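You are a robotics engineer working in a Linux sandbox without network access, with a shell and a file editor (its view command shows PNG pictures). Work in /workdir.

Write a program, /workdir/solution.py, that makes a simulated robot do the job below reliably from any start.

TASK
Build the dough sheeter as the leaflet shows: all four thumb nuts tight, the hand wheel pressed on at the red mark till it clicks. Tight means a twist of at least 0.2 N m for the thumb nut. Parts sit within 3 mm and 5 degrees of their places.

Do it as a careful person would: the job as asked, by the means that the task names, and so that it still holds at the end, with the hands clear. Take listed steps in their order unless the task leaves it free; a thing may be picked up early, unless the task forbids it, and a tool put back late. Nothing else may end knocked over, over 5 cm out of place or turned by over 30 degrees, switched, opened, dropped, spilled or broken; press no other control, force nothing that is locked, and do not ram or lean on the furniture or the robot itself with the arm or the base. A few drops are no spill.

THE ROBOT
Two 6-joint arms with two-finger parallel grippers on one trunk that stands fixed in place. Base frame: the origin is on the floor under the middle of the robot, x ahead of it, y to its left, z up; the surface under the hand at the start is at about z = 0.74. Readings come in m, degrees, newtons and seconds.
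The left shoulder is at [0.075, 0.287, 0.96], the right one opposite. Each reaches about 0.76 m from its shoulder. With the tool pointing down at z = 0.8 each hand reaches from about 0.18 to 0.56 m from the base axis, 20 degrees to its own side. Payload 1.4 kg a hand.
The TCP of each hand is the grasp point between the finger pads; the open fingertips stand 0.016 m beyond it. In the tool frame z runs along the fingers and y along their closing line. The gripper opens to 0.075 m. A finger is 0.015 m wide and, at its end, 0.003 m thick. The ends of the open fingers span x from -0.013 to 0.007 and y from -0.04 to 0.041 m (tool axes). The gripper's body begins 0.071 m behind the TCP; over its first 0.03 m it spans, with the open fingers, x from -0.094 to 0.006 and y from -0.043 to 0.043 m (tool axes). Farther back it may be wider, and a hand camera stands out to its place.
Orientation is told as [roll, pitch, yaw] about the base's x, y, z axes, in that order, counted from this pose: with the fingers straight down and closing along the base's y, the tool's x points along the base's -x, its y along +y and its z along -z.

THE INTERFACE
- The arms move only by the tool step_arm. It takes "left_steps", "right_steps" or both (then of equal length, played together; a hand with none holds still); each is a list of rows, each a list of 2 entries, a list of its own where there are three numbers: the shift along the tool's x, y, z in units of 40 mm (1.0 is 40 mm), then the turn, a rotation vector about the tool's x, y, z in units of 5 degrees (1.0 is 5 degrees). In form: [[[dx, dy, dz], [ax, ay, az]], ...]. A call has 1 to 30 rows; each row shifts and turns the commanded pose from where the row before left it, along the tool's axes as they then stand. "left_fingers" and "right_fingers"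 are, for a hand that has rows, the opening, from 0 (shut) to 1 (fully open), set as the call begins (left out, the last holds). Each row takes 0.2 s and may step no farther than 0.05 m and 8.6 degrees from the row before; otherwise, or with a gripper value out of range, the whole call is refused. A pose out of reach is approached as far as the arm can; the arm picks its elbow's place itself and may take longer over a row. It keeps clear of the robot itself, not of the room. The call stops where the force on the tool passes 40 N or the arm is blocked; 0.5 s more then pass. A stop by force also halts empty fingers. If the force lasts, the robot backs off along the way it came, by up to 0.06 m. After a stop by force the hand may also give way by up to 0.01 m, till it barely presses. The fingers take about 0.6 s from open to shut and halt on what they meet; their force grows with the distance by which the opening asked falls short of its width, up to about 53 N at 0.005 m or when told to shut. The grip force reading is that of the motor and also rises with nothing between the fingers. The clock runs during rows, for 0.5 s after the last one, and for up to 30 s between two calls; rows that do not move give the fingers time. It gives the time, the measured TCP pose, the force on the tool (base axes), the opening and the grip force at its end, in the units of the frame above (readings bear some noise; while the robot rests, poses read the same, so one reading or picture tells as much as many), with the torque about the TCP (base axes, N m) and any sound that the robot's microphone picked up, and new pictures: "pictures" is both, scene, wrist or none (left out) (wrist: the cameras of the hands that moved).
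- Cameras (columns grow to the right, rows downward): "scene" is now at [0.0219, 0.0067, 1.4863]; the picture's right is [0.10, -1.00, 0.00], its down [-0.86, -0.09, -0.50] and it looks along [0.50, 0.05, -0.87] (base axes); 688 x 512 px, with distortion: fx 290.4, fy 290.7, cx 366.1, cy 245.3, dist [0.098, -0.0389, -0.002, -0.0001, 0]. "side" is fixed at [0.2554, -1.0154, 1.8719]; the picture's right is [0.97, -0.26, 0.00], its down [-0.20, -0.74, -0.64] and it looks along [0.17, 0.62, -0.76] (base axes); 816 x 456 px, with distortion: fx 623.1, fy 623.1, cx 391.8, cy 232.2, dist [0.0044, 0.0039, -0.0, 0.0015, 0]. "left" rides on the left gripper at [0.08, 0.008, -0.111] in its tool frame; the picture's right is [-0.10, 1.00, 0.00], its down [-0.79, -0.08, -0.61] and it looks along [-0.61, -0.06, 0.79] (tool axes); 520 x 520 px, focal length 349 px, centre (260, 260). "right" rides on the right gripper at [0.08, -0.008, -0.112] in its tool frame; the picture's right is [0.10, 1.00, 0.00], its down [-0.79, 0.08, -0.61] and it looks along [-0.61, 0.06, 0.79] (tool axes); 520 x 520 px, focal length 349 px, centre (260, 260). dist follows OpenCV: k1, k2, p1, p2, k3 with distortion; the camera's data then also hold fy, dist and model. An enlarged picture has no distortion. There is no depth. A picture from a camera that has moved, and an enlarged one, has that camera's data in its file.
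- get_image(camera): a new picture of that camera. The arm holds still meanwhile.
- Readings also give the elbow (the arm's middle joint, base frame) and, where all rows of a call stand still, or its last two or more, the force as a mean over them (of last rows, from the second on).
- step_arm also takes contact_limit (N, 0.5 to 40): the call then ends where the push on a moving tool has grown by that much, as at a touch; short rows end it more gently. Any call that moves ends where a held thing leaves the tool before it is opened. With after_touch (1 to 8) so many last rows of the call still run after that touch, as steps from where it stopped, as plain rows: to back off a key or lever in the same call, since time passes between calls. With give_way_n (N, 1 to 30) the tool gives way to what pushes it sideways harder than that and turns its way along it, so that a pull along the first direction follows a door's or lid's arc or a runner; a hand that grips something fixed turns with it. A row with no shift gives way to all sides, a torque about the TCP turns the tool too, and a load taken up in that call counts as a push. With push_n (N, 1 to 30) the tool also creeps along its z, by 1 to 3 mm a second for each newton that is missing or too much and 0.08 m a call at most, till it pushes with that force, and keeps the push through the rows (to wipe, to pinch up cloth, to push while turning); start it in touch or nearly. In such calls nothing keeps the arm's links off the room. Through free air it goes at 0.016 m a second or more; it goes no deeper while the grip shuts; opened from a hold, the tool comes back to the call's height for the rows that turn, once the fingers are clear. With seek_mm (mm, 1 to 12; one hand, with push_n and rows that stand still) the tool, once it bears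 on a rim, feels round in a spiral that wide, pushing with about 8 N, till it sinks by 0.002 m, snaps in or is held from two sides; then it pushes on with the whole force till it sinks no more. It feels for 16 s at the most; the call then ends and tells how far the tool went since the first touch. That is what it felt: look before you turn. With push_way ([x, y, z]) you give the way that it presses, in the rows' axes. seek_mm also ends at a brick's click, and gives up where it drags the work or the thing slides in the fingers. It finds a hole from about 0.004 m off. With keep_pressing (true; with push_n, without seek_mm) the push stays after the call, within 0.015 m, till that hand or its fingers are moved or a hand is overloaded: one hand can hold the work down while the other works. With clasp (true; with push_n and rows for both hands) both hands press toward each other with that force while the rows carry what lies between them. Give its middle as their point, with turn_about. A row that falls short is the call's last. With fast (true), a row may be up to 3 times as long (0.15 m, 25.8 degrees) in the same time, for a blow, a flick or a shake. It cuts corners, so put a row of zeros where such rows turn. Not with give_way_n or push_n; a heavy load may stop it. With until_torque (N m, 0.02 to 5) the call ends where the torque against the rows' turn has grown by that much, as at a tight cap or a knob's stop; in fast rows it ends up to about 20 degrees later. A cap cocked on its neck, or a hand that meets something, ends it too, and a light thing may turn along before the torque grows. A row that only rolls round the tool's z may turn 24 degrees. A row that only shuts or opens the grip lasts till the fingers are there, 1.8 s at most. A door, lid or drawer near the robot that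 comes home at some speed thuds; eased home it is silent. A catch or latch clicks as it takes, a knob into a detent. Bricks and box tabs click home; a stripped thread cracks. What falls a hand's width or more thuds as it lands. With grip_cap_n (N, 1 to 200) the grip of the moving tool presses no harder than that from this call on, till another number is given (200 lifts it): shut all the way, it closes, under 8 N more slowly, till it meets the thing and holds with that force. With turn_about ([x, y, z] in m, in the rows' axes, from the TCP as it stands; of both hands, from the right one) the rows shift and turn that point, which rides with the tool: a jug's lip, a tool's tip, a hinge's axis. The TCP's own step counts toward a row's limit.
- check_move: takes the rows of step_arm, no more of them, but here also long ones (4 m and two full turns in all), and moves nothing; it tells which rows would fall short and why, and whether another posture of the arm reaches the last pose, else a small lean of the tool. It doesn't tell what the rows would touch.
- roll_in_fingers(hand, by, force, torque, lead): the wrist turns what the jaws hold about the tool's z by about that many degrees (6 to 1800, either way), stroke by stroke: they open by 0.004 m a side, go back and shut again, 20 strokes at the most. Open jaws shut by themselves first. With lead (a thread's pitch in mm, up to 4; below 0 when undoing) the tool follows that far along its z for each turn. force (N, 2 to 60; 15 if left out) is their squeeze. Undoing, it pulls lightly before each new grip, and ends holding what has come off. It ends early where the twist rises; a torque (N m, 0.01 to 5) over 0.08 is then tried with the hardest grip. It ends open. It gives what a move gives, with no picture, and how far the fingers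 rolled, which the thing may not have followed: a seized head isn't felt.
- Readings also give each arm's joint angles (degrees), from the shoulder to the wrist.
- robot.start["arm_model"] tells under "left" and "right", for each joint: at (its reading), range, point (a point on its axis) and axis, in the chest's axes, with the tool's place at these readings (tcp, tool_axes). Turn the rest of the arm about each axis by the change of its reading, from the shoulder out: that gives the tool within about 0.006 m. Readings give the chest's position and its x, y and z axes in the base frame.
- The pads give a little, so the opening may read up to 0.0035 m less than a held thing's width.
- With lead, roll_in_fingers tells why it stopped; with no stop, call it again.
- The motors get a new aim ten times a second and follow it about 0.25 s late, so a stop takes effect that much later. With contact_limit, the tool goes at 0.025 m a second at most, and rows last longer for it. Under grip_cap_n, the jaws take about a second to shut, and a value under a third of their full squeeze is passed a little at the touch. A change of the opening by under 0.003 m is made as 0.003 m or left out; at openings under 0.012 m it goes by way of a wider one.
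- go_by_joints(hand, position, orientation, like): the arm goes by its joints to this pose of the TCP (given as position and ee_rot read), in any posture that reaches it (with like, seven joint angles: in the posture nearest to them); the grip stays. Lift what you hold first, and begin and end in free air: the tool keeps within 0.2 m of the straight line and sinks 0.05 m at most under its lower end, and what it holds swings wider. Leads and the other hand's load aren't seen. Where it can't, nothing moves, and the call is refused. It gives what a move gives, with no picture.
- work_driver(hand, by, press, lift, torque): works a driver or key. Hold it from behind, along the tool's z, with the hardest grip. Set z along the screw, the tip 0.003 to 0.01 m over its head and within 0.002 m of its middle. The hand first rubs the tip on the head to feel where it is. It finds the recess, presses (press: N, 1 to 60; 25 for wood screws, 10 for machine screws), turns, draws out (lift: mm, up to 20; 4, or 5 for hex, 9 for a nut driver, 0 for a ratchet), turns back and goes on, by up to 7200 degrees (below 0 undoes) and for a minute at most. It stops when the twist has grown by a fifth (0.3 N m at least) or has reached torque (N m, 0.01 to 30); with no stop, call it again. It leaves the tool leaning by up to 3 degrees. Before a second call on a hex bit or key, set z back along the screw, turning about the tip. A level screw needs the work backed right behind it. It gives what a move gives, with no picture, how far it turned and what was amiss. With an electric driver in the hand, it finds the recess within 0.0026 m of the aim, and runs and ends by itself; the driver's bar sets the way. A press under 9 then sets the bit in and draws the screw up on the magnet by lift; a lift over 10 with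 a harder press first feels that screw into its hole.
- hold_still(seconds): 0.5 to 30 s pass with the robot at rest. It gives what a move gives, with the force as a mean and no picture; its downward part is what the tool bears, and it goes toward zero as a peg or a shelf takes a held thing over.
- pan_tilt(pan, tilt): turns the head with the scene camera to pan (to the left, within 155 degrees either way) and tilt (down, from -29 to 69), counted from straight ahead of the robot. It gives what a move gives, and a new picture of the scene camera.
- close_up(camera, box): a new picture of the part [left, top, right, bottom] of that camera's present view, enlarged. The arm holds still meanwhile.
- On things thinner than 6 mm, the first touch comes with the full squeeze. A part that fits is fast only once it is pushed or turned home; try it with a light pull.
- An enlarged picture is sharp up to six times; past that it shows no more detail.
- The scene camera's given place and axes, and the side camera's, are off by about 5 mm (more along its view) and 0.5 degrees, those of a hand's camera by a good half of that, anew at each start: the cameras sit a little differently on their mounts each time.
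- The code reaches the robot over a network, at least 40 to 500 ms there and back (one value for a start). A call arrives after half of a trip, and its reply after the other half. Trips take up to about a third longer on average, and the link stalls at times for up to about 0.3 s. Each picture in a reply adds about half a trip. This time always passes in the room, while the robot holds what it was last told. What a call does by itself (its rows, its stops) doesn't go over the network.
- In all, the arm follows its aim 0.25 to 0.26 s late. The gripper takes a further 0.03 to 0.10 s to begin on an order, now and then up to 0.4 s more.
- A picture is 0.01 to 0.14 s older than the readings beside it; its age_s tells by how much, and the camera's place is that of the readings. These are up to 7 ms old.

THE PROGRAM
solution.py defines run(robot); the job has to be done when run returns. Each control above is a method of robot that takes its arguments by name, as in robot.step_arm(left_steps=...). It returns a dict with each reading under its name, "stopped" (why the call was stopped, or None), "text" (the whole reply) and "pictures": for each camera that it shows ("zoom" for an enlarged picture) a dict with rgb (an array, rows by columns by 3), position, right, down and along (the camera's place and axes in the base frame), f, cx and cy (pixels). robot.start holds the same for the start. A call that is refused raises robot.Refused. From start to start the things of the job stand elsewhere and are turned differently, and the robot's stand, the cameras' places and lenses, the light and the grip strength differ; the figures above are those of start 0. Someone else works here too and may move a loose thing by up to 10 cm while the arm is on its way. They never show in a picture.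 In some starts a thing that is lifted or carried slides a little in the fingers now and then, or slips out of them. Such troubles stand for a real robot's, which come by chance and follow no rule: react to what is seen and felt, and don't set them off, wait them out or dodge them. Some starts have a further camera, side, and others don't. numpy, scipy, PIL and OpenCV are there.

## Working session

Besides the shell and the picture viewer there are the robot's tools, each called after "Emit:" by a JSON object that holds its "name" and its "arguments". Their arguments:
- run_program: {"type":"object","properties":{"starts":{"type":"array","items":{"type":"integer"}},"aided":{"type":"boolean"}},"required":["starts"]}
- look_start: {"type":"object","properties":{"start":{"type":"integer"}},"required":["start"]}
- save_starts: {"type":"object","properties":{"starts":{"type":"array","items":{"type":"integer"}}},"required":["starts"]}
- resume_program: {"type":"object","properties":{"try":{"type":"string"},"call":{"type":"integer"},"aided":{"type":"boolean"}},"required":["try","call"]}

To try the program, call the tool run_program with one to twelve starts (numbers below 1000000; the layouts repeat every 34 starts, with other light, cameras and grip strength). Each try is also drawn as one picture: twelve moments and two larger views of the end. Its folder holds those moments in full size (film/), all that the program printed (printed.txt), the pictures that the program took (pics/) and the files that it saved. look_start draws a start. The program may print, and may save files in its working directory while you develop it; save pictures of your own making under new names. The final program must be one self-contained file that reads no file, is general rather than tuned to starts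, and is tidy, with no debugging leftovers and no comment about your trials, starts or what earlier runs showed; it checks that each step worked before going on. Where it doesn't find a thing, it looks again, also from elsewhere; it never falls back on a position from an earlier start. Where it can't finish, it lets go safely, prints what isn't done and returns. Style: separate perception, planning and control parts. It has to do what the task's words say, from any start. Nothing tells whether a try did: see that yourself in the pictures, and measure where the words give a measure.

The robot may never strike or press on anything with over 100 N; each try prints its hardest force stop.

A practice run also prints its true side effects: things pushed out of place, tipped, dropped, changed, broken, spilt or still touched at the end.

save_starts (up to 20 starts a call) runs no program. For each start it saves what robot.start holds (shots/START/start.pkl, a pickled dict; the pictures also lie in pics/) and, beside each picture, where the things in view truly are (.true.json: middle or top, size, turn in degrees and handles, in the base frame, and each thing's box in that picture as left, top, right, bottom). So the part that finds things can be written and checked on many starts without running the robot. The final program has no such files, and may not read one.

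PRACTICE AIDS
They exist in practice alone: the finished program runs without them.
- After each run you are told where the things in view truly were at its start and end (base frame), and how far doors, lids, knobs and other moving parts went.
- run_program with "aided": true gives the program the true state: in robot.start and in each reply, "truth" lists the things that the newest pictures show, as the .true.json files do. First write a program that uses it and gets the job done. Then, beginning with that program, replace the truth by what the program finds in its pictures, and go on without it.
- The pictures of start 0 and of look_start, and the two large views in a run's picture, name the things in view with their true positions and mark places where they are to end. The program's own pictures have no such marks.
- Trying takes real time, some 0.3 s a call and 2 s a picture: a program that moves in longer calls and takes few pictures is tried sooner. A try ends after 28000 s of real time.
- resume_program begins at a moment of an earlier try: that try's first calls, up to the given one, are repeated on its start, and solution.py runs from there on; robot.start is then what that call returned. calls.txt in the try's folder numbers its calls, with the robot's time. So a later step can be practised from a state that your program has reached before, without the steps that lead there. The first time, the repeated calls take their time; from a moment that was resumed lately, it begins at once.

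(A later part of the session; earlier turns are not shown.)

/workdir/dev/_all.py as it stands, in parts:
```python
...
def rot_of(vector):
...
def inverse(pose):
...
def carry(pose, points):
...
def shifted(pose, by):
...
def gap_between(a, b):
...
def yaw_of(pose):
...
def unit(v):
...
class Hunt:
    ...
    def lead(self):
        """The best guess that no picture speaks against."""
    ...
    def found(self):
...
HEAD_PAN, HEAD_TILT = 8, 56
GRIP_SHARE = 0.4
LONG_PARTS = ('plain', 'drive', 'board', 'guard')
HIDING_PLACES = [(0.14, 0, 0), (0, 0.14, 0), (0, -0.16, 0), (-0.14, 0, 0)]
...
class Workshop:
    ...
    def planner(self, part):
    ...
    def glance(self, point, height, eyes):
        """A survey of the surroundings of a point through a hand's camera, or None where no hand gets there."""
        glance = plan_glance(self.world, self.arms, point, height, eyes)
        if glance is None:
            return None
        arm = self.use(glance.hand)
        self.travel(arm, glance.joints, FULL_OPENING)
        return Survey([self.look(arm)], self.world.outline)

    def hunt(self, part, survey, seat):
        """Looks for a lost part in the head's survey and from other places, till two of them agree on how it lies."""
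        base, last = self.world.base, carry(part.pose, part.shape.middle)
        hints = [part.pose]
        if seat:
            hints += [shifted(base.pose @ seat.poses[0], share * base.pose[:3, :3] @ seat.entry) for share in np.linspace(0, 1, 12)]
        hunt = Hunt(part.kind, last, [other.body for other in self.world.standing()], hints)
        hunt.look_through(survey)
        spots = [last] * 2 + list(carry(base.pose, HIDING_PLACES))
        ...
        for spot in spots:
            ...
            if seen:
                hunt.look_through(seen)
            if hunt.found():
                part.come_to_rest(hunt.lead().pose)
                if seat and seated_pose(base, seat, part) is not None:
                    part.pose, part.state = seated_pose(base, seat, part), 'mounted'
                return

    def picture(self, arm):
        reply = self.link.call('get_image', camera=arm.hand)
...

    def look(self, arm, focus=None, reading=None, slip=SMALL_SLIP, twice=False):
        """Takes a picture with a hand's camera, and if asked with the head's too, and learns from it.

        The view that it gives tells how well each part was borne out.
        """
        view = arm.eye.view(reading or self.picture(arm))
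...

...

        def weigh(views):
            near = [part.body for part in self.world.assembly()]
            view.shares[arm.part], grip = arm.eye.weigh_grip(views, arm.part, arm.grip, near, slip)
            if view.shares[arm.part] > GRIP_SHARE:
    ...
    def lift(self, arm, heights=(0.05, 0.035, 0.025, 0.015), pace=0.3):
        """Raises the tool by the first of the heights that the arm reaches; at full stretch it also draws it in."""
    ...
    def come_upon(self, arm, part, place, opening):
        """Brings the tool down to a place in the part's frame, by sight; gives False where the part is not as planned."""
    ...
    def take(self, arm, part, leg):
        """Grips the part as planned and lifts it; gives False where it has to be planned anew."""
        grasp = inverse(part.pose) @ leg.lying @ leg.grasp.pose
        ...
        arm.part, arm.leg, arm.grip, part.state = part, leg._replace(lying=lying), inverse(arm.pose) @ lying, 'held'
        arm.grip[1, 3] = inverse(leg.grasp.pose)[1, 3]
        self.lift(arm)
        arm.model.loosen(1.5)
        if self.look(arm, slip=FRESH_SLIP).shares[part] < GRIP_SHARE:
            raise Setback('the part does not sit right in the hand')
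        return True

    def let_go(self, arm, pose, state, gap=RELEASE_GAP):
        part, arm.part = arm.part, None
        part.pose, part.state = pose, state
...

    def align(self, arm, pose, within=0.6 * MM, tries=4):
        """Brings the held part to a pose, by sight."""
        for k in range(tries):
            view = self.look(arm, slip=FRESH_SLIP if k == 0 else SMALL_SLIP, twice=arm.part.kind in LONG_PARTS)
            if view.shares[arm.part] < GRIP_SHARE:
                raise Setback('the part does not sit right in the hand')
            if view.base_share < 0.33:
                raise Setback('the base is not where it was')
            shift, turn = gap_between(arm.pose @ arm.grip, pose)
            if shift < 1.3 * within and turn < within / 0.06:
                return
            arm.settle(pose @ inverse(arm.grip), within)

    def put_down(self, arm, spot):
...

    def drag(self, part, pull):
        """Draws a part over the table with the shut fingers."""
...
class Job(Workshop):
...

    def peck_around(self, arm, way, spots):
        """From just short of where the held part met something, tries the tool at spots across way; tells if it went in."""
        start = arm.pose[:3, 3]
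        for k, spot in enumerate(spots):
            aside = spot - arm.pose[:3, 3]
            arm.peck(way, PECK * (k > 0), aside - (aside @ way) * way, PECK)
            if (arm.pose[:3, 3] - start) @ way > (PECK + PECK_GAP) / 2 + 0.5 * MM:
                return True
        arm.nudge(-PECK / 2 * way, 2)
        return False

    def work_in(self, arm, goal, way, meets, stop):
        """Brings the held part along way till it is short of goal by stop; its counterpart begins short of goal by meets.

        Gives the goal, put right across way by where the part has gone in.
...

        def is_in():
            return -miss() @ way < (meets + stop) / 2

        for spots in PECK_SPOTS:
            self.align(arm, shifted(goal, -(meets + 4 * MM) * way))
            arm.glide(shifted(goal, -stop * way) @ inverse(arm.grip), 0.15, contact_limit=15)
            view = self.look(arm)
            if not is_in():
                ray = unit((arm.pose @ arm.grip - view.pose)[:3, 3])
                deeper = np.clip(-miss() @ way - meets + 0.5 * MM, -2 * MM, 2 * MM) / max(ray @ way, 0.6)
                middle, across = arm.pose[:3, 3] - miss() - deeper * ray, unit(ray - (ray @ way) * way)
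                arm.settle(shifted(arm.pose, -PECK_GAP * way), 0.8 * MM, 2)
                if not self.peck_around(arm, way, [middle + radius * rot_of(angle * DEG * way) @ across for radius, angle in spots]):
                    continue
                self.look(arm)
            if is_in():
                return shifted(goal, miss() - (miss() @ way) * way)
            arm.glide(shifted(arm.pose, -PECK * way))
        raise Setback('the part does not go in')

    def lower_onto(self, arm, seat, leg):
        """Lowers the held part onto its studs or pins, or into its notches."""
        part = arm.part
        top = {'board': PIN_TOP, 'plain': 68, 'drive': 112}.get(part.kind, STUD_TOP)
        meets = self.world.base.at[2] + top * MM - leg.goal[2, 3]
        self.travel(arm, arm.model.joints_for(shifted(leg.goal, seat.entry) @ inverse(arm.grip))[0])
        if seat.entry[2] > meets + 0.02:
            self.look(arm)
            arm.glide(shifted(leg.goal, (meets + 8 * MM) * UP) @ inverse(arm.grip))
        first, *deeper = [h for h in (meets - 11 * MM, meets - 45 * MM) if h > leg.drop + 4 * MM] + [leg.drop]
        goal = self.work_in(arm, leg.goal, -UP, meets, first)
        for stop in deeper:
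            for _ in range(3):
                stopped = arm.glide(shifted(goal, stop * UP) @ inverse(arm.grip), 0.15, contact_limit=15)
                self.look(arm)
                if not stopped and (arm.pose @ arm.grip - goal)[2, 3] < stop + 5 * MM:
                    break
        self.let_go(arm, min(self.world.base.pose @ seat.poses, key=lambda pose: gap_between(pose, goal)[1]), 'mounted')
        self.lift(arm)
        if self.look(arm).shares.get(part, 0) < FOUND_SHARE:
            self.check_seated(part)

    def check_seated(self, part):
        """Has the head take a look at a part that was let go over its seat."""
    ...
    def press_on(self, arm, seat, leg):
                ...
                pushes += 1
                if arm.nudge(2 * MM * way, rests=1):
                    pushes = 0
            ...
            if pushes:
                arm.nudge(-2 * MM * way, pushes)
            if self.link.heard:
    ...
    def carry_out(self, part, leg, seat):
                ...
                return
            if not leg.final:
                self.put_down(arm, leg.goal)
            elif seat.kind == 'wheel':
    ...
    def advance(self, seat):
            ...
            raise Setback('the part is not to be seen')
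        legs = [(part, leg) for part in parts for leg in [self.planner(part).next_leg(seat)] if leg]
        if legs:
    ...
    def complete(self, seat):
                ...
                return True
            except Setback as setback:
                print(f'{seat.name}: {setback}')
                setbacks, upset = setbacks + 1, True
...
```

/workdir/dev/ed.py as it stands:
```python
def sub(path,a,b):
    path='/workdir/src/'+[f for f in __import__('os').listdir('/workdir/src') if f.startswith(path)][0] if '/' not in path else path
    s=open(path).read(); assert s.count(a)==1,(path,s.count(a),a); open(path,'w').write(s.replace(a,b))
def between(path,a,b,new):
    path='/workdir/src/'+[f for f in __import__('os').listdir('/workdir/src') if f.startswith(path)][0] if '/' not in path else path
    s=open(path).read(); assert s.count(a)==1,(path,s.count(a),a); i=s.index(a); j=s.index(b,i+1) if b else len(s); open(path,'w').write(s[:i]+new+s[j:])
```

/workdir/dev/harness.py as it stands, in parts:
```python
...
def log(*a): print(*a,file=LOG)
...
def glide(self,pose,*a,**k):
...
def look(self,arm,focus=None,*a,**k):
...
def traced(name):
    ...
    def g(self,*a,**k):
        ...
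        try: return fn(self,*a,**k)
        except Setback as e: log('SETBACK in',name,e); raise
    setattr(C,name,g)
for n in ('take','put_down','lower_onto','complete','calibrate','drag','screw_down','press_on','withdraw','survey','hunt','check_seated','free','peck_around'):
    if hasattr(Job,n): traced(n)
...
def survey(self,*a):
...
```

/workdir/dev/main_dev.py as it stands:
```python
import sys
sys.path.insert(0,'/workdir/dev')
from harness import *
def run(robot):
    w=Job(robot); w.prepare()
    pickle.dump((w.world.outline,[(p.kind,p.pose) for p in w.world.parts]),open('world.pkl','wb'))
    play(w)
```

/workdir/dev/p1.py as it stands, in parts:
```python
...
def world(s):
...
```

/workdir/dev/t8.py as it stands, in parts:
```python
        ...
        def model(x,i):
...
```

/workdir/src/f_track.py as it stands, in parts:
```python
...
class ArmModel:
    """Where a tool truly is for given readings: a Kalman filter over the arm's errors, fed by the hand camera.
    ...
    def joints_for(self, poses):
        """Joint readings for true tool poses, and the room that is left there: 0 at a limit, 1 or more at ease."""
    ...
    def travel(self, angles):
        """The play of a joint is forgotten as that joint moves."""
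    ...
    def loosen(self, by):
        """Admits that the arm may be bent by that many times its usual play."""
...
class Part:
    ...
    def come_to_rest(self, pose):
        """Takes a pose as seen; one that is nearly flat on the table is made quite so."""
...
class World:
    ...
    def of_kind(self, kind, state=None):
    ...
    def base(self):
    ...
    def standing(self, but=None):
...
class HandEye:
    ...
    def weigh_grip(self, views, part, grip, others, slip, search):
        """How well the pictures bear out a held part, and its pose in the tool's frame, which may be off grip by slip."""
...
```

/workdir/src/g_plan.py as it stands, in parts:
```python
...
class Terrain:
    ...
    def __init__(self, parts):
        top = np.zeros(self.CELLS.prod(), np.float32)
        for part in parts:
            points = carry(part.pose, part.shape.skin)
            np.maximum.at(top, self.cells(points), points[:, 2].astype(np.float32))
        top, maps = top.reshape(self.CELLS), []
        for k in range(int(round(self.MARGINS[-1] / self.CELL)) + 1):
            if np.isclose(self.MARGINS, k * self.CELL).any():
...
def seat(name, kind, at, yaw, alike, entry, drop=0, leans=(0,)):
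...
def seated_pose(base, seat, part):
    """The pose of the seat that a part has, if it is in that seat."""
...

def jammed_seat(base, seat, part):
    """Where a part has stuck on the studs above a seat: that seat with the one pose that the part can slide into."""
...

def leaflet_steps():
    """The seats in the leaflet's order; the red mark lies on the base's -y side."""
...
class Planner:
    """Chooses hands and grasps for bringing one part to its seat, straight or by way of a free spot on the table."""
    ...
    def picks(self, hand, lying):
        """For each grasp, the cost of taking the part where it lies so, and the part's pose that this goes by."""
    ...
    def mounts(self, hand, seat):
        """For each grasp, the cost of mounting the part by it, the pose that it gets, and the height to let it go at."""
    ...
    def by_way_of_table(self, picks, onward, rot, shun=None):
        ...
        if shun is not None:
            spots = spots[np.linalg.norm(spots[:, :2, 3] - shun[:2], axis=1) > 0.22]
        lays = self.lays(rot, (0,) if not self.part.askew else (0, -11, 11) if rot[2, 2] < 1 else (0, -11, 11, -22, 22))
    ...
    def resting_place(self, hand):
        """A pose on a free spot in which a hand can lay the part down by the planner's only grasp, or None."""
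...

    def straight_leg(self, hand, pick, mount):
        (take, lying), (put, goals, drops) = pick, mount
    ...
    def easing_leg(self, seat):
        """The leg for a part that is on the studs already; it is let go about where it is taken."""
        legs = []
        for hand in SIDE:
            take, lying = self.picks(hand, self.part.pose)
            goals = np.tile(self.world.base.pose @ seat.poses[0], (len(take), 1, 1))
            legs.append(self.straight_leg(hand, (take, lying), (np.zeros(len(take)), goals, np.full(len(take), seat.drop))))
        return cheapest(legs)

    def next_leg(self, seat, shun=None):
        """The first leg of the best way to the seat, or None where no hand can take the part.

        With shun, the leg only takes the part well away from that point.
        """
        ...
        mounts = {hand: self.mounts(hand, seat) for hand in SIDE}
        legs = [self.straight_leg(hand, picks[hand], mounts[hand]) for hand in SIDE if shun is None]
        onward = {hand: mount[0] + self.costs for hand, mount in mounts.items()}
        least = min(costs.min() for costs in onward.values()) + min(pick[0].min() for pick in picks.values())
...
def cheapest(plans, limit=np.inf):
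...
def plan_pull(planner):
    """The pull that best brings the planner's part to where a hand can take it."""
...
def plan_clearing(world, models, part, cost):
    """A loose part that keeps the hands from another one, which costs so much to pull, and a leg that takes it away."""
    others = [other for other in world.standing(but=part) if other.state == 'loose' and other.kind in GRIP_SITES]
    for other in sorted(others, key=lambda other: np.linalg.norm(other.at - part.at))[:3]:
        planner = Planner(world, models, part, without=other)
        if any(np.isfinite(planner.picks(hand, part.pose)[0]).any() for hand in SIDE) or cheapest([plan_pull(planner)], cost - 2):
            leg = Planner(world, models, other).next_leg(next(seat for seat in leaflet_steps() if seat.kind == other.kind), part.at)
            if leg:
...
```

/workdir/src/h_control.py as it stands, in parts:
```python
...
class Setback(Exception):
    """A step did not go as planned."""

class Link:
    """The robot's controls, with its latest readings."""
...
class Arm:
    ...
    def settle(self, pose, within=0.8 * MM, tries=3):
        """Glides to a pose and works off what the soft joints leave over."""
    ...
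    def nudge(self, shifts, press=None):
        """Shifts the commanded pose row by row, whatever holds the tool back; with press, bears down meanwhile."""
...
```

```bash
cd /workdir/dev; cat > /tmp/e2.py <<'EOF'
from ed import *
between('g_', "    def straight_leg(", "    def next_leg(", '''    def easing_leg(self, goal):
        """The leg for a part that is on the studs above goal already; it is let go where it is taken."""
        legs = []
        for hand in SIDE:
            costs, lying = self.picks(hand, self.part.pose)
            g = np.argmin(costs)
            legs.append(Leg(costs[g], hand, self.grasps[g], lying[g], goal, max(self.part.at[2] - goal[2, 3], 0), True))
        return cheapest(legs)

''')
sub('g_', "        legs = [self.straight_leg(hand, picks[hand], mounts[hand]) for hand in SIDE if shun is None]\n", '''        legs = []
        for hand in SIDE if shun is None else ():
            (take, lying), (put, goals, drops) = picks[hand], mounts[hand]
            g = np.argmin(take + put)
            legs.append(Leg(take[g] + put[g], hand, self.grasps[g], lying[g], goals[g], drops[g], True))
''')
between('g_', "def jammed_seat(", "def leaflet_steps(", '''def pose_below(base, seat, part):
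    """The pose of the seat that a part can slide into, if it has jammed on the studs above it."""
    for pose in base.pose @ seat.poses if seat.kind in ON_STUDS else ():
        miss = part.pose - pose
        if np.abs(miss[:2, 3]).max() < 6 * MM and np.abs(miss[:3, :3]).max() < 0.25 and -3 * MM < miss[2, 3] < seat.entry[2] - 12 * MM:
            return pose
    return None


''')
# ---- workshop
sub('i_', '''    def look(self, arm, focus=None, reading=None, slip=SMALL_SLIP, twice=False):
        """Takes a picture with a hand's camera, and if asked with the head's too, and learns from it.

        The view that it gives tells how well each part was borne out.
''', '''    def look(self, arm, focus=None, reading=None, slip=SMALL_SLIP, twice=False, touching=False):
        """Takes a picture with a hand's camera, and if asked with the head's too, and learns from it.

        A held part that is touching the assembly is only sought near its last place in the fingers.
        The view that it gives tells how well each part was borne out.
''')
sub('i_', "arm.eye.weigh_grip(views, arm.part, arm.grip, near, slip)", "arm.eye.weigh_grip(views, arm.part, arm.grip, near, slip, not touching)")
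sub('i_', '''            if hunt.found():
                part.come_to_rest(hunt.lead().pose)
                if seat and seated_pose(base, seat, part) is not None:
                    part.pose, part.state = seated_pose(base, seat, part), 'mounted'
                return
''', '''            if hunt.found():
                break
        if hunt.lead():
            part.come_to_rest(hunt.lead().pose)
        if seat and seated_pose(base, seat, part) is not None:
            part.pose, part.state = seated_pose(base, seat, part), 'mounted'
''')
sub('i_', '''        """Grips the part as planned and lifts it; gives False where it has to be planned anew."""''', '''        """Grips the part as planned; gives False where it has to be planned anew."""''')
sub('i_', '''        arm.grip[1, 3] = inverse(leg.grasp.pose)[1, 3]
        self.lift(arm)
        arm.model.loosen(1.5)
        if self.look(arm, slip=FRESH_SLIP).shares[part] < GRIP_SHARE:
            raise Setback('the part does not sit right in the hand')
        return True
''', '''        arm.grip[1, 3] = inverse(leg.grasp.pose)[1, 3]
        return True

    def pick_up(self, arm):
        self.lift(arm)
        arm.model.loosen(1.5)
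        if self.look(arm, slip=FRESH_SLIP).shares[arm.part] < GRIP_SHARE:
            raise Setback('the part does not sit right in the hand')
''')
between('i_', "    def align(", "            shift, turn = gap_between(arm.pose @ arm.grip, pose)", '''    def align(self, arm, pose, within=0.6 * MM, tries=4):
        """Brings the held part to a pose, by sight."""
        for k in range(tries):
            view = self.look(arm, slip=FRESH_SLIP if k == 0 else SMALL_SLIP, twice=arm.part.kind in LONG_PARTS)
            if view.base_share < BASE_SHARE:
                arm.model.loosen(5)
                view = self.look(arm, slip=FRESH_SLIP)
            if view.base_share < BASE_SHARE:
                raise Setback('the base is not where it was')
            if view.shares[arm.part] < GRIP_SHARE:
                raise Setback('the part does not sit right in the hand')
''')
sub('i_', "GRIP_SHARE = 0.4\n", "GRIP_SHARE, BASE_SHARE = 0.4, 0.33\n")
between('i_', "    def drag(", None, '''    def lay_aside(self, arm):
        """Lays the held part back where it lay, else on a free spot, else on whatever is under the hand."""
        part = arm.part
        free = Planner(self.world, self.models, part, grasps=[arm.leg.grasp]).resting_place(arm.hand)
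        for spot in [arm.leg.lying] * (not part.askew) + [free] * (free is not None):
            try:
                self.lift(arm)
                return self.put_down(arm, spot)
            except Setback:
                if arm.part is None:
                    raise
        height = carry(arm.pose @ arm.grip, part.shape.sparse_skin)[:, 2].min() - TABLE_Z
        try:
            arm.glide(shifted(arm.pose, -height * UP), 0.15, contact_limit=10)
        finally:
            if arm.part:
                self.let_go(arm, arm.pose @ arm.grip, 'lost', FINGER_GAP)
        self.lift(arm)

    def drag(self, part, pull):
        """Draws a part over the table with the shut fingers."""
        arm, planned = self.use(pull.hand), part.pose
        if not self.come_upon(arm, part, inverse(part.pose) @ shifted(pull.start, 2 * MM * UP), 0):
            return
        steps = [1.3 * MM] * 12 + [4 * MM] * int(round(np.linalg.norm(pull.way) / (4 * MM)) - 3)
        stopped = arm.nudge(np.zeros((8, 3)), pull.press) or arm.nudge(np.outer(steps, unit(pull.way)), pull.press)
        part.pose = part.pose @ inverse(planned) @ pull.goal
        self.lift(arm)
        arm.model.loosen(3)
        if stopped or part.askew or self.look(arm, part).shares.get(part, 0) < FOUND_SHARE:
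            part.state = 'lost'
            self.survey()
''')
# ---- job
between('j_', "    def peck_around(", "    def work_in(", '''    def peck_around(self, arm, way, spots):
        """From where the held part has met something, tries the tool at spots across way; tells if it went in."""
        met = arm.pose
        arm.settle(shifted(met, -PECK_GAP * way), 0.8 * MM, 2)
        beyond = PECK - (met - arm.pose)[:3, 3] @ way
        for k, spot in enumerate(spots):
            aside = spot - arm.pose[:3, 3]
            arm.nudge([-PECK / 2 * way * (k > 0)] * 2 + [aside - (aside @ way) * way] + [PECK / 3 * way] * 3)
            if (arm.pose - met)[:3, 3] @ way > max(0.45 * beyond, 2.3 * MM):
                return True
        arm.nudge([-PECK / 2 * way] * 2)
        return False

''')
between('j_', "        def is_in():", "    def check_seated(", '''        for spots in PECK_SPOTS:
            self.align(arm, shifted(goal, -(meets + 4 * MM) * way))
            arm.glide(shifted(goal, -stop * way) @ inverse(arm.grip), 0.15, contact_limit=15)
            view = self.look(arm, touching=True)
            short, enough = -miss() @ way, (meets + stop) / 2
            if short > enough:
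                ray = unit((arm.pose @ arm.grip - view.pose)[:3, 3])
                deeper = np.clip(short - meets + 0.5 * MM, -2 * MM, 2 * MM) / max(ray @ way, 0.6)
                middle, across = arm.pose[:3, 3] - miss() - deeper * ray, unit(ray - (ray @ way) * way)
                if not self.peck_around(arm, way, [middle + radius * rot_of(angle * DEG * way) @ across for radius, angle in spots]):
                    continue
                self.look(arm, touching=True)
                enough = max(enough, min(short, meets + MM) - 3 * MM)
            if -miss() @ way <= enough:
                return shifted(goal, miss() - (miss() @ way) * way)
            arm.glide(shifted(arm.pose, -PECK * way))
        raise Setback('the part does not go in')

    def lower_onto(self, arm, seat, leg):
        """Lowers the held part onto its studs or pins, or into its notches."""
        top = {'board': PIN_TOP, 'plain': 68, 'drive': 112}.get(seat.kind, STUD_TOP)
        meets = self.world.base.at[2] + top * MM - leg.goal[2, 3]
        self.travel(arm, arm.model.joints_for(shifted(leg.goal, seat.entry) @ inverse(arm.grip))[0])
        if seat.entry[2] > meets + 0.02:
            self.look(arm)
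            arm.glide(shifted(leg.goal, (meets + 8 * MM) * UP) @ inverse(arm.grip))
        first, *deeper = [h for h in (meets - 11 * MM, meets - 45 * MM) if h > leg.drop + 4 * MM] + [leg.drop]
        self.slide_down(arm, seat, self.work_in(arm, leg.goal, -UP, meets, first), deeper)

    def slide_down(self, arm, seat, goal, heights):
        """Takes a part that is on its way in down to these heights above goal, lets it go and sees that it is seated."""
        part = arm.part
        for height in heights:
            for _ in range(3):
                stopped = arm.glide(shifted(goal, height * UP) @ inverse(arm.grip), 0.15, contact_limit=15)
                self.look(arm, touching=True)
                if not stopped and (arm.pose @ arm.grip - goal)[2, 3] < height + 5 * MM:
                    break
        self.let_go(arm, min(self.world.base.pose @ seat.poses, key=lambda pose: gap_between(pose, goal)[1]), 'mounted')
        self.lift(arm)
        if self.look(arm).shares.get(part, 0) < FOUND_SHARE:
            self.check_seated(part)

    def ease(self, part, seat, goal):
        """Grips a part that has jammed on its studs and sets it level; one that no hand gets at is left to the nuts."""
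        leg = self.planner(part).easing_leg(goal)
        if leg is None:
            part.pose, part.state = goal, 'mounted'
            return
        part.failures.append(leg)
        arm = self.use(leg.hand)
        if self.take(arm, part, leg):
            self.slide_down(arm, seat, shifted(goal, (part.pose - goal)[:3, 3] * (1, 1, 0)), [leg.drop + MM, leg.drop - MM])

''')
sub('j_', "arm.nudge(2 * MM * way, rests=1)", "arm.nudge([2 * MM * way, 0 * way])")
sub('j_', "arm.nudge(-2 * MM * way, pushes)", "arm.nudge([-2 * MM * way] * pushes)")
sub('j_', '''        self.look(arm)
        arm.settle(goal @ inverse(arm.grip), 0.7 * MM, 2)''', '''        self.look(arm, touching=True)
        arm.settle(goal @ inverse(arm.grip), 0.7 * MM, 2)''')
sub('j_', '''                return
            if not leg.final:''', '''                return
            self.pick_up(arm)
            if not leg.final:''')
sub('j_', '''        legs = [(part, leg) for part in parts for leg''', '''        for part in parts:
            goal = pose_below(self.world.base, seat, part)
            if goal is not None:
                return self.ease(part, seat, goal)
        legs = [(part, leg) for part in parts for leg''')
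sub('j_', '''                self.lift(arm)
                self.put_down(arm, arm.leg.lying)
''', '''                self.lay_aside(arm)
''')
sub('j_', '''            except Setback as setback:
                print(f'{seat.name}: {setback}')''', '''            except TROUBLES as setback:
                print(f'{seat.name}: {setback}')''')
sub('j_', '''            except Setback as setback:
                print(f'taking the hands clear''', '''            except TROUBLES as setback:
                print(f'taking the hands clear''')
sub('j_', '''    except Setback as setback:
        print(setback)''', '''    except TROUBLES as setback:
        print(setback)''')
sub('h_', '''class Link:''', '''TROUBLES = (Setback, ValueError, LookupError, ArithmeticError, cv2.error)


class Link:''')
sub('/workdir/dev/harness.py', "'free','peck_around')", "'free','peck_around','ease','lay_aside')")
sub('/workdir/dev/harness.py', "        except Setback as e: log('SETBACK in',name,e); raise\n", "        except Setback as e: log('SETBACK in',name,e); raise\n        except Exception as e: log('SETBACK EXC',traceback.format_exc()); raise\n")
EOF
PYTHONPATH=. python3 /tmp/e2.py && echo ok; cat p1.py | head -50; python3 -m pyflakes --version
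```

```text
ok
from core import *
W=pickle.load(open('/tmp/worlds.pkl','rb'))
def world(s):
    w=World(np.array([(0.2,-0.6),(0.2,0.75),(0.95,0.75),(0.95,-0.6)],np.float32))
    f=sorted(glob.glob(f'/workdir/runs/*_start{s}/world.pkl'))
    if f: w.outline,L=pickle.load(open(f[-1],'rb'))
    else: L=W[s] if s in W else truth(s)
    for k,p in L:
        if k!='cradle': w.add(k,p)
    return w
if __name__=='__main__':
  for s in map(int,sys.argv[1:]):
    w=world(s); M={h:ArmModel(h) for h in SIDE}; out=[]; t0=time.time()
    for st in leaflet_steps():
        c=w.of_kind(st.kind,'loose')
        if not c:
            if st.kind!='nut': continue
            c=[w.add('nut',flat(0.3,0.2,0))]
        legs=[(Planner(w,M,p).next_leg(st),p) for p in c]
        leg,p=min(legs,key=lambda l:l[0].cost if l[0] else 99); o=st.kind[:3]+':'
        for k in range(7):
            if leg is None:
                P=Planner(w,M,p); t1=time.time(); pull=plan_pull(P)
                mv=plan_clearing(w,M,p,pull.cost) if pull and pull.cost>EASY_PULL else None
                if mv: mv[0].pose=mv[1].goal; o+='{%s %s%.1f}'%(mv[0].kind,mv[1].hand[0],mv[1].cost); continue
                if pull is None or any(np.isfinite(P.picks(h,p.pose)[0]).any() for h in SIDE):
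                    mv=plan_clearing(w,M,p,np.inf)
                    if mv: mv[0].pose=mv[1].goal; o+='{%s %s%.1f}'%(mv[0].kind,mv[1].hand[0],mv[1].cost); continue
                    o+='NONE(%.2f,%.2f,%s%s)'%(*p.at[:2],'' if any(np.isfinite(P.picks(h,p.pose)[0]).any() for h in SIDE) else 'P','' if any(np.isfinite(P.mounts(h,st)[0]).any() for h in SIDE) else 'M'); p.pose=w.base.pose@st.poses[0]; break
                o+='<%s%.1f %dN %dmm %d° out%d %.0fs>'%(pull.hand[0],pull.cost,pull.press,np.linalg.norm(pull.way)*1e3,wrapped(yaw_of(pull.goal)-yaw_of(p.pose))/DEG,np.arccos(-pull.start[2,2])/DEG,time.time()-t1); p.pose=pull.goal
            else:
                p.pose=leg.goal; o+=leg.hand[0].upper()+('' if leg.grasp.firm else '*')
                if leg.final: o+='%.1f'%leg.cost+('/%d'%round(np.arccos(min(leg.goal[2,2],1))/DEG) if st.kind=='board' else ''); break
            leg=Planner(w,M,p).next_leg(st)
        p.state='mounted'
        if st.kind=='nut':
            k=plan_stroke(Planner(w,M,p),p.at,leg.hand if leg else None); o+='(NOSTROKE)' if k is None else '(%s%d t%d %.1f)'%(k.hand[0],round(k.angle/DEG),round(np.arccos(-k.start[2,2])/DEG),k.cost); p.pose=shifted(p.pose,-THREAD_LENGTH*UP)
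        out.append(o)
    print(s,w.base.at[:2].round(2),' '.join(out),'%.0fs'%(time.time()-t0),flush=True)
python3.13: No module named pyflakes
```

```bash
cd /workdir/dev; export OMP_NUM_THREADS=1 OPENBLAS_NUM_THREADS=1; (python3 p1.py 0 1 2 3 4 5 6 7 8 9 > /tmp/pa.txt 2>&1 &) ; python3 p1.py 10 11 12 13 14 15 16 17 18 19 > /tmp/pb.txt 2>&1; sleep 20; cat /tmp/pa.txt /tmp/pb.txt
```

```text
0 [0.45 0.02] blo:R2.3 blo:R1.5 pla:L0.3 boa:L*L1.5/3 boa:R*R1.1/3 spa:R2.3 spa:R3.9 blo:R1.0 blo:R0.3 dri:L0.2 cla:R2.2 cla:R1.4 gua:L0.2 nut:L0.1(l200 t10 2.5) nut:R0.2(r200 t0 2.4) nut:L0.7(r180 t10 3.0) nut:L0.1(l200 t0 2.4) 6s
1 [0.46 0.12] blo:L1.5 blo:R1.9 pla:L0.3 boa:L*L1.1/3 boa:R*L0.9/0 spa:RL1.2 spa:R1.4 blo:L0.7 blo:R0.6 dri:L0.1 cla:RL1.3 cla:R1.6 gua:L0.4 nut:L0.1(l200 t10 2.4) nut:L0.1(l160 t10 2.7) nut:L0.4(l120 t31 3.3) nut:L0.1(l200 t0 2.4) whe:R1.6 10s
2 [0.45 0.22] blo:L1.5 blo:L1.8 pla:L0.3 boa:L1.6/3 boa:L*L0.7/0 spa:L1.1 spa:{wheel r2.8}<r3.7 8N 99mm -47° out50 2s>R2.6 blo:RL0.3 blo:R1.1 dri:L0.1 cla:L1.8 cla:L2.2 gua:L0.4 nut:L0.1(l200 t0 2.4) nut:L0.1(l200 t0 2.4) nut:L0.2(l200 t10 2.5) nut:L0.1(l200 t0 2.4) whe:R0.5 13s
3 [0.48 0.07] blo:RL1.5 blo:R1.9 pla:L0.7 boa:R*L1.6/0 boa:L*L0.9/0 spa:L1.3 spa:R1.3 blo:RL0.3 blo:R1.4 dri:L0.2 cla:RL1.4 cla:R1.5 gua:L0.4 nut:L0.1(l180 t10 2.6) nut:L0.4(r160 t10 3.0) nut:L0.7(r120 t31 3.6) nut:L0.1(l200 t0 2.4) 14s
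4 [0.45 0.17] blo:L1.6 blo:L1.6 pla:L0.3 boa:L*L1.0/3 boa:R*L1.0/3 spa:L3.2 spa:R2.0 blo:RL0.4 blo:R0.7 dri:L0.1 cla:RL1.3 cla:R3.4 gua:<l-1.0 3N 30mm 2° out35 6s>L0.2 nut:L0.1(l200 t0 2.4) nut:L0.2(l200 t10 2.4) nut:L0.2(l160 t18 2.8) nut:L0.1(l200 t0 2.4) 22s
5 [0.51 0.19] blo:L1.5 blo:R2.5 pla:L0.7 boa:L*L2.0/3 boa:R*L0.9/0 spa:L2.6 spa:{wheel r3.1}{wheel r2.2}{wheel r2.2}{wheel r2.2}{wheel r2.2}{wheel r2.2}{wheel r2.2} blo:RL0.4 blo:R1.3 dri:L0.1 cla:L1.8 cla:L2.0 gua:L0.5 nut:L0.2(l140 t18 2.8) nut:L0.2(l160 t10 2.7) nut:L0.3(l120 t36 3.5) nut:L0.2(l200 t10 2.4) whe:R0.5 47s
6 [0.4  0.18] blo:L1.6 blo:R2.0 pla:L0.3 boa:L1.0/3 boa:L1.7/3 spa:L1.4 spa:RL1.2 blo:L2.4 blo:R2.5 dri:L0.1 cla:RL1.4 cla:<r-1.0 3N 30mm 0° out44 3s>R1.7 gua:L0.6 nut:L0.1(l200 t0 2.4) nut:L0.2(l200 t0 2.4) nut:<l4.9 3N 80mm 0° out14 1s><l0.1 3N 30mm 0° out14 1s>L0.7(l200 t10 2.4) nut:<l4.9 3N 80mm 0° out14 1s><l0.1 3N 30mm 0° out14 1s>L0.7(l200 t0 2.4) 26s
10 [0.56 0.17] blo:L2.3 blo:R3.2 pla:L0.3 boa:L*L4.0/12 boa:<r2.0 3N 20mm -8° out54 5s>R*R3.5/15 spa:L1.3 spa:R4.1 blo:RL0.5 blo:R3.2 dri:L0.7 cla:L1.9 cla:R3.8 gua:L3.0 nut:L0.4(l120 t36 3.5) nut:L0.4(l120 t36 3.5) nut:L0.7(l80 t41 4.3) nut:L0.2(l160 t10 2.8) whe:R4.5 12s
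11 [0.4  0.18] blo:L1.5 blo:L1.6 pla:L0.7 boa:L1.1/3 boa:L1.8/0 spa:L1.5 spa:R1.5 blo:RL0.3 blo:R0.7 dri:L0.1 cla:RL1.3 cla:R1.6 gua:L0.1 nut:L0.3(l200 t0 2.4) nut:L0.3(l200 t0 2.4) nut:L0.3(l200 t10 2.4) nut:L0.4(l200 t0 2.4) whe:R0.8 8s
12 [0.44 0.12] blo:L1.5 blo:L1.9 pla:L0.3 boa:L*L1.0/0 boa:L*R1.0/0 spa:L1.3 spa:R1.3 blo:RL0.3 blo:R0.4 dri:L0.1 cla:RL1.3 cla:R1.5 gua:L0.5 nut:L0.1(l200 t0 2.4) nut:L0.1(l180 t10 2.6) nut:L0.3(l120 t25 3.2) nut:L0.2(l200 t0 2.4) whe:R0.5 9s
13 [0.45 0.17] blo:L1.6 blo:R2.0 pla:L0.3 boa:L*L1.0/3 boa:R*L1.0/3 spa:L3.5 spa:<l-0.9 3N 20mm 16° out35 3s>R1.7 blo:RL0.3 blo:R0.7 dri:L0.1 cla:L2.1 cla:R1.8 gua:L0.1 nut:L0.1(l200 t0 2.4) nut:L0.2(l200 t10 2.4) nut:L0.1(l160 t10 2.7) nut:L0.1(l200 t0 2.4) 14s
14 [0.49 0.21] blo:L1.5 blo:L2.0 pla:L0.7 boa:L*L1.1/3 boa:R*L1.2/3 spa:L1.2 spa:L1.4 blo:L1.0 blo:R1.3 dri:L0.2 cla:L1.8 cla:R2.4 gua:L2.1 nut:L0.1(l200 t10 2.5) nut:L0.1(l200 t10 2.4) nut:L0.2(l140 t25 3.0) nut:L0.1(l200 t0 2.4) whe:<r0.2 3N 100mm -1° out50 4s>RR0.5 11s
15 [0.45 0.07] blo:L2.8 blo:R1.5 pla:L0.3 boa:L3.4/3 boa:R*R1.1/3 spa:RL1.1 spa:R1.2 blo:RL0.4 blo:R0.4 dri:L0.2 cla:RL1.4 cla:R1.4 gua:L0.1 nut:L0.1(l200 t10 2.4) nut:L0.5(r200 t10 2.7) nut:L0.5(r140 t25 3.3) nut:L0.1(l200 t0 2.4) 12s
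16 [0.49 0.19] blo:L1.6 blo:L2.0 pla:L0.3 boa:L*L1.3/0 boa:R*L0.8/0 spa:L1.2 spa:R2.0 blo:RL0.3 blo:R1.0 dri:L0.3 cla:RL1.4 cla:<r-1.1 3N 30mm 0° out14 3s>R2.1 gua:L0.3 nut:L0.1(l180 t10 2.6) nut:L0.2(l200 t10 2.5) nut:L0.2(l120 t25 3.2) nut:L0.1(l200 t0 2.4) 16s
17 [0.51 0.11] blo:RL1.6 blo:R2.0 pla:L0.3 boa:L*L1.3/0 boa:R*R1.5/3 spa:L1.3 spa:R1.6 blo:RL0.3 blo:<r0.8 3N 40mm 0° out54 2s>R*R0.7 dri:L0.2 cla:L1.4 cla:R1.8 gua:L0.2 nut:L0.2(l160 t18 2.7) nut:L0.3(l120 t31 3.3) nut:L0.7(l100 t41 3.8) nut:L0.2(l200 t10 2.4) whe:R0.8 14s
18 [0.55 0.07] blo:L2.0 blo:R2.0 pla:L0.7 boa:L*L3.7/9 boa:R*R1.4/0 spa:RL1.6 spa:R1.9 blo:L0.7 blo:R0.7 dri:L0.3 cla:RL1.5 cla:<r-0.8 3N 50mm 14° out50 3s>R1.8 gua:L1.0 nut:L0.4(l120 t36 3.5) nut:R0.4(r120 t36 3.4) nut:R0.7(r80 t41 4.3) nut:L0.1(l160 t10 2.8) whe:<r1.4 3N 100mm 0° out50 5s>R0.9 16s
19 [0.4  0.16] blo:L1.7 blo:R1.5 pla:L0.3 boa:L1.0/0 boa:L1.8/3 spa:L1.2 spa:R1.3 blo:RL0.3 blo:R0.5 dri:L0.1 cla:L1.6 cla:R2.9 gua:L0.2 nut:L0.1(l200 t0 2.4) nut:L0.9(l200 t0 2.4) nut:<l1.6 8N 30mm 0° out14 1s>L0.9(l200 t10 2.4) nut:<l1.6 8N 30mm 0° out14 1s>L0.9(l200 t0 2.4) 14s
```

```bash
cd /workdir/dev; export OMP_NUM_THREADS=1 OPENBLAS_NUM_THREADS=1; tail -3 /tmp/pa.txt; cat > /tmp/t5.py <<'EOF'
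from p1 import *
w=world(5); M={h:ArmModel(h) for h in SIDE}
for p in w.parts: print(p.kind,p.at.round(3),round(yaw_of(p.pose)/DEG))
steps=leaflet_steps()
for st in steps[:6]:
    c=w.of_kind(st.kind,'loose'); legs=[(Planner(w,M,p).next_leg(st),p) for p in c]
    leg,p=min(legs,key=lambda l:l[0].cost if l[0] else 99); p.pose=w.base.pose@st.poses[0]; p.state='mounted'
p=w.of_kind('spacer','loose')[0]
for k in range(3):
    pull=plan_pull(Planner(w,M,p)); print('pull',pull and (pull.cost,pull.hand,pull.press,pull.way,pull.start[:3,2]))
    for o in w.standing(but=p):
        if np.linalg.norm(o.at-p.at)<0.4:
            q=plan_pull(Planner(w,M,p,without=o)); print('  without',o.kind,o.state,o.at.round(2),q and (round(q.cost,1),q.hand,q.press))
    mv=plan_clearing(w,M,p,pull.cost if pull else np.inf)
    if not mv: break
    mv[0].pose=mv[1].goal; print('moved',mv[0].kind,mv[0].at)
EOF
PYTHONPATH=. python3 /tmp/t5.py
```

```text
6 [0.4  0.18] blo:L1.6 blo:R2.0 pla:L0.3 boa:L1.0/3 boa:L1.7/3 spa:L1.4 spa:RL1.2 blo:L2.4 blo:R2.5 dri:L0.1 cla:RL1.4 cla:<r-1.0 3N 30mm 0° out44 3s>R1.7 gua:L0.6 nut:L0.1(l200 t0 2.4) nut:L0.2(l200 t0 2.4) nut:<l4.9 3N 80mm 0° out14 1s><l0.1 3N 30mm 0° out14 1s>L0.7(l200 t10 2.4) nut:<l4.9 3N 80mm 0° out14 1s><l0.1 3N 30mm 0° out14 1s>L0.7(l200 t0 2.4) 26s
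7 [0.41 0.14] blo:L1.5 blo:R1.5 pla:L0.3 boa:L1.3/3 boa:R1.6/0 spa:RL1.1 spa:<r-0.6 3N 50mm -14° out35 3s>R1.9 blo:L0.3 blo:R1.2 dri:L0.1 cla:L2.9 cla:RR1.5 gua:L0.1 nut:L0.1(l200 t0 2.4) nut:L0.1(l200 t10 2.4) nut:L0.2(l180 t10 2.6) nut:L0.2(l200 t0 2.4) whe:R0.5 13s
8 [0.44 0.04] blo:R3.5 blo:R1.5 pla:L0.3 boa:R*R1.5/0 boa:L*L0.8/0 spa:R3.4 spa:R1.3 blo:RL0.4 blo:R0.4 dri:L0.2 cla:R3.3 cla:R1.4 gua:L0.1 nut:L0.1(l200 t10 2.4) nut:L0.6(r200 t0 2.7) nut:L0.5(r180 t10 2.9) nut:L0.1(l200 t0 2.4) 12sTraceback (most recent call last):
  File "/tmp/t5.py", line 1, in <module>
    from p1 import *
  File "/workdir/dev/p1.py", line 1, in <module>
    from core import *
  File "/workdir/dev/core.py", line 4, in <module>
    exec(compile(''.join(open(f).read() for f in sorted(glob.glob('/workdir/src/*.py'))),'/workdir/dev/_all.py','exec'))
    ~~~~^^^^^^^^^^^^^^^^^^^^^^^^^^^^^^^^^^^^^^^^^^^^^^^^^^^^^^^^^^^^^^^^^^^^^^^^^^^^^^^^^^^^^^^^^^^^^^^^^^^^^^^^^^^^^^^^
  File "/workdir/dev/_all.py", line 6, in <module>
    import cv2
ModuleNotFoundError: No module named 'cv2'
```

```bash
cd /workdir/dev; export OMP_NUM_THREADS=1 OPENBLAS_NUM_THREADS=1; tail -1 /tmp/pa.txt; PYTHONPATH=.:$PYTHONPATH python3 /tmp/t5.py
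```

```text
8 [0.44 0.04] blo:R3.5 blo:R1.5 pla:L0.3 boa:R*R1.5/0 boa:L*L0.8/0 spa:R3.4 spa:R1.3 blo:RL0.4 blo:R0.4 dri:L0.2 cla:R3.3 cla:R1.4 gua:L0.1 nut:L0.1(l200 t10 2.4) nut:L0.6(r200 t0 2.7) nut:L0.5(r180 t10 2.9) nut:L0.1(l200 t0 2.4) 12s
leaflet [0.761 0.19  0.735] -8
base [0.515 0.19  0.74 ] -2
guard [0.543 0.637 0.74 ] 14
drive [0.511 0.381 0.766] -1
plain [0.513 0.459 0.766] -1
board [0.653 0.237 0.74 ] 90
board [0.657 0.031 0.74 ] 94
wheel [ 0.65  -0.143  0.74 ] -101
block [ 0.39  -0.182  0.74 ] 168
block [ 0.351 -0.062  0.74 ] 76
block [ 0.383 -0.298  0.74 ] 146
block [ 0.373 -0.231  0.74 ] 2
clamp [ 0.485 -0.083  0.74 ] 171
clamp [ 0.498 -0.011  0.74 ] 11
spacer [ 0.757 -0.132  0.74 ] 98
spacer [ 0.517 -0.176  0.74 ] 135
nut [0.374 0.015 0.74 ] 0
nut [0.363 0.278 0.74 ] 0
nut [0.368 0.077 0.74 ] 0
nut [0.382 0.222 0.74 ] 0
pull None
  without leaflet loose [0.76 0.19 0.73] None
  without board mounted [0.57 0.19 0.79] None
  without wheel loose [ 0.65 -0.14  0.74] (np.float64(2.8), 'right', 8)
  without block mounted [0.51 0.09 0.75] None
  without block loose [ 0.37 -0.23  0.74] None
  without clamp loose [ 0.49 -0.08  0.74] None
  without clamp loose [ 0.5  -0.01  0.74] None
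moved wheel [ 0.5388 -0.1795  0.74  ]
pull (np.float64(6.995973006951642), 'right', 3, array([-0.05  ,  0.0012,  0.    ]), array([ 0.7864,  0.1898, -0.5878]))
  without leaflet loose [0.76 0.19 0.73] (np.float64(7.0), 'right', 3)
  without board mounted [0.57 0.19 0.79] (np.float64(7.0), 'right', 3)
  without wheel loose [ 0.54 -0.18  0.74] (np.float64(2.8), 'right', 8)
  without block mounted [0.51 0.09 0.75] (np.float64(7.0), 'right', 3)
  without block loose [ 0.37 -0.23  0.74] (np.float64(7.0), 'right', 3)
  without clamp loose [ 0.49 -0.08  0.74] (np.float64(7.0), 'right', 3)
  without clamp loose [ 0.5  -0.01  0.74] (np.float64(7.0), 'right', 3)
moved wheel [ 0.5388 -0.1795  0.74  ]
pull (np.float64(6.995973006951642), 'right', 3, array([-0.05  ,  0.0012,  0.    ]), array([ 0.7864,  0.1898, -0.5878]))
  without leaflet loose [0.76 0.19 0.73] (np.float64(7.0), 'right', 3)
  without board mounted [0.57 0.19 0.79] (np.float64(7.0), 'right', 3)
  without wheel loose [ 0.54 -0.18  0.74] (np.float64(2.8), 'right', 8)
  without block mounted [0.51 0.09 0.75] (np.float64(7.0), 'right', 3)
  without block loose [ 0.37 -0.23  0.74] (np.float64(7.0), 'right', 3)
  without clamp loose [ 0.49 -0.08  0.74] (np.float64(7.0), 'right', 3)
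  without clamp loose [ 0.5  -0.01  0.74] (np.float64(7.0), 'right', 3)
moved wheel [ 0.5388 -0.1795  0.74  ]
```

```bash
cd /workdir/dev; export OMP_NUM_THREADS=1 OPENBLAS_NUM_THREADS=1; cat > /tmp/e3.py <<'EOF'
from ed import *
sub('g_', "spots = spots[np.linalg.norm(spots[:, :2, 3] - shun[:2], axis=1) > 0.22]", "spots = spots[np.linalg.norm(spots[:, None, :2, 3] - shun[:, :2], axis=2).min(1) > 0.15]")
sub('g_', "With shun, the leg only takes the part well away from that point.", "With shun, the leg only takes the part well away from these points.")
sub('g_', '''    for other in sorted(others, key=lambda other: np.linalg.norm(other.at - part.at))[:3]:''', '''    lane = np.linspace(part.at, min(map(arm_root, SIDE), key=lambda root: np.linalg.norm(root - part.at)), 12)[:6]
    for other in sorted(others, key=lambda other: np.linalg.norm(other.at - part.at))[:3]:''')
sub('g_', "if seat.kind == other.kind), part.at)", "if seat.kind == other.kind), lane)")
EOF
PYTHONPATH=.:$PYTHONPATH python3 /tmp/e3.py;  (python3 p1.py 2 9 > /tmp/pa.txt 2>&1 &) ; python3 p1.py 5; sleep 10; cat /tmp/pa.txt
```

```text
5 [0.51 0.19] blo:L1.5 blo:R2.5 pla:L0.7 boa:L*L2.0/3 boa:R*L0.9/0 spa:L2.6 spa:{wheel r3.3}<r2.8 8N 100mm -48° out50 2s>R2.9 blo:RL0.4 blo:R1.3 dri:L0.1 cla:L1.8 cla:L2.0 gua:L0.5 nut:L0.2(l140 t18 2.8) nut:L0.2(l160 t10 2.7) nut:L0.3(l120 t36 3.5) nut:L0.2(l200 t10 2.4) whe:R0.5 14s
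2 [0.45 0.22] blo:L1.5 blo:L1.8 pla:L0.3 boa:L1.6/3 boa:L*L0.7/0 spa:L1.1 spa:{wheel r3.0}<r2.7 8N 99mm -47° out50 2s>R2.6 blo:RL0.3 blo:R1.1 dri:L0.1 cla:L1.8 cla:L2.2 gua:L0.4 nut:L0.1(l200 t0 2.4) nut:L0.1(l200 t0 2.4) nut:L0.2(l200 t10 2.5) nut:L0.1(l200 t0 2.4) whe:R0.5 16s
```

```bash
cd /workdir/dev; export OMP_NUM_THREADS=1 OPENBLAS_NUM_THREADS=1; sleep 20; cat /tmp/pa.txt | tail -5; ps aux | grep p1.py | head
```

```text
2 [0.45 0.22] blo:L1.5 blo:L1.8 pla:L0.3 boa:L1.6/3 boa:L*L0.7/0 spa:L1.1 spa:{wheel r3.0}<r2.7 8N 99mm -47° out50 2s>R2.6 blo:RL0.3 blo:R1.1 dri:L0.1 cla:L1.8 cla:L2.2 gua:L0.4 nut:L0.1(l200 t0 2.4) nut:L0.1(l200 t0 2.4) nut:L0.2(l200 t10 2.5) nut:L0.1(l200 t0 2.4) whe:R0.5 16s
9 [0.46 0.08] blo:RL1.5 blo:R1.6 pla:L0.7 boa:L3.4/3 boa:R*L1.0/0 spa:L2.0 spa:R1.3 blo:RL0.3 blo:R0.8 dri:L0.1 cla:RL1.3 cla:<r-1.0 3N 50mm 0° out14 3s>R1.5 gua:L0.1 nut:L0.1(l200 t10 2.4) nut:L0.4(r180 t10 2.9) nut:L0.4(r120 t31 3.6) nut:L0.1(l200 t0 2.4) 16s
agent     7067  0.0  0.0   4320  2652 ?        S    13:00   0:00 grep p1.py
```

```bash
cd /workdir; cp -r src /tmp/src_v6; cp dev/main_dev.py solution.py
```

```text
(no output)
```

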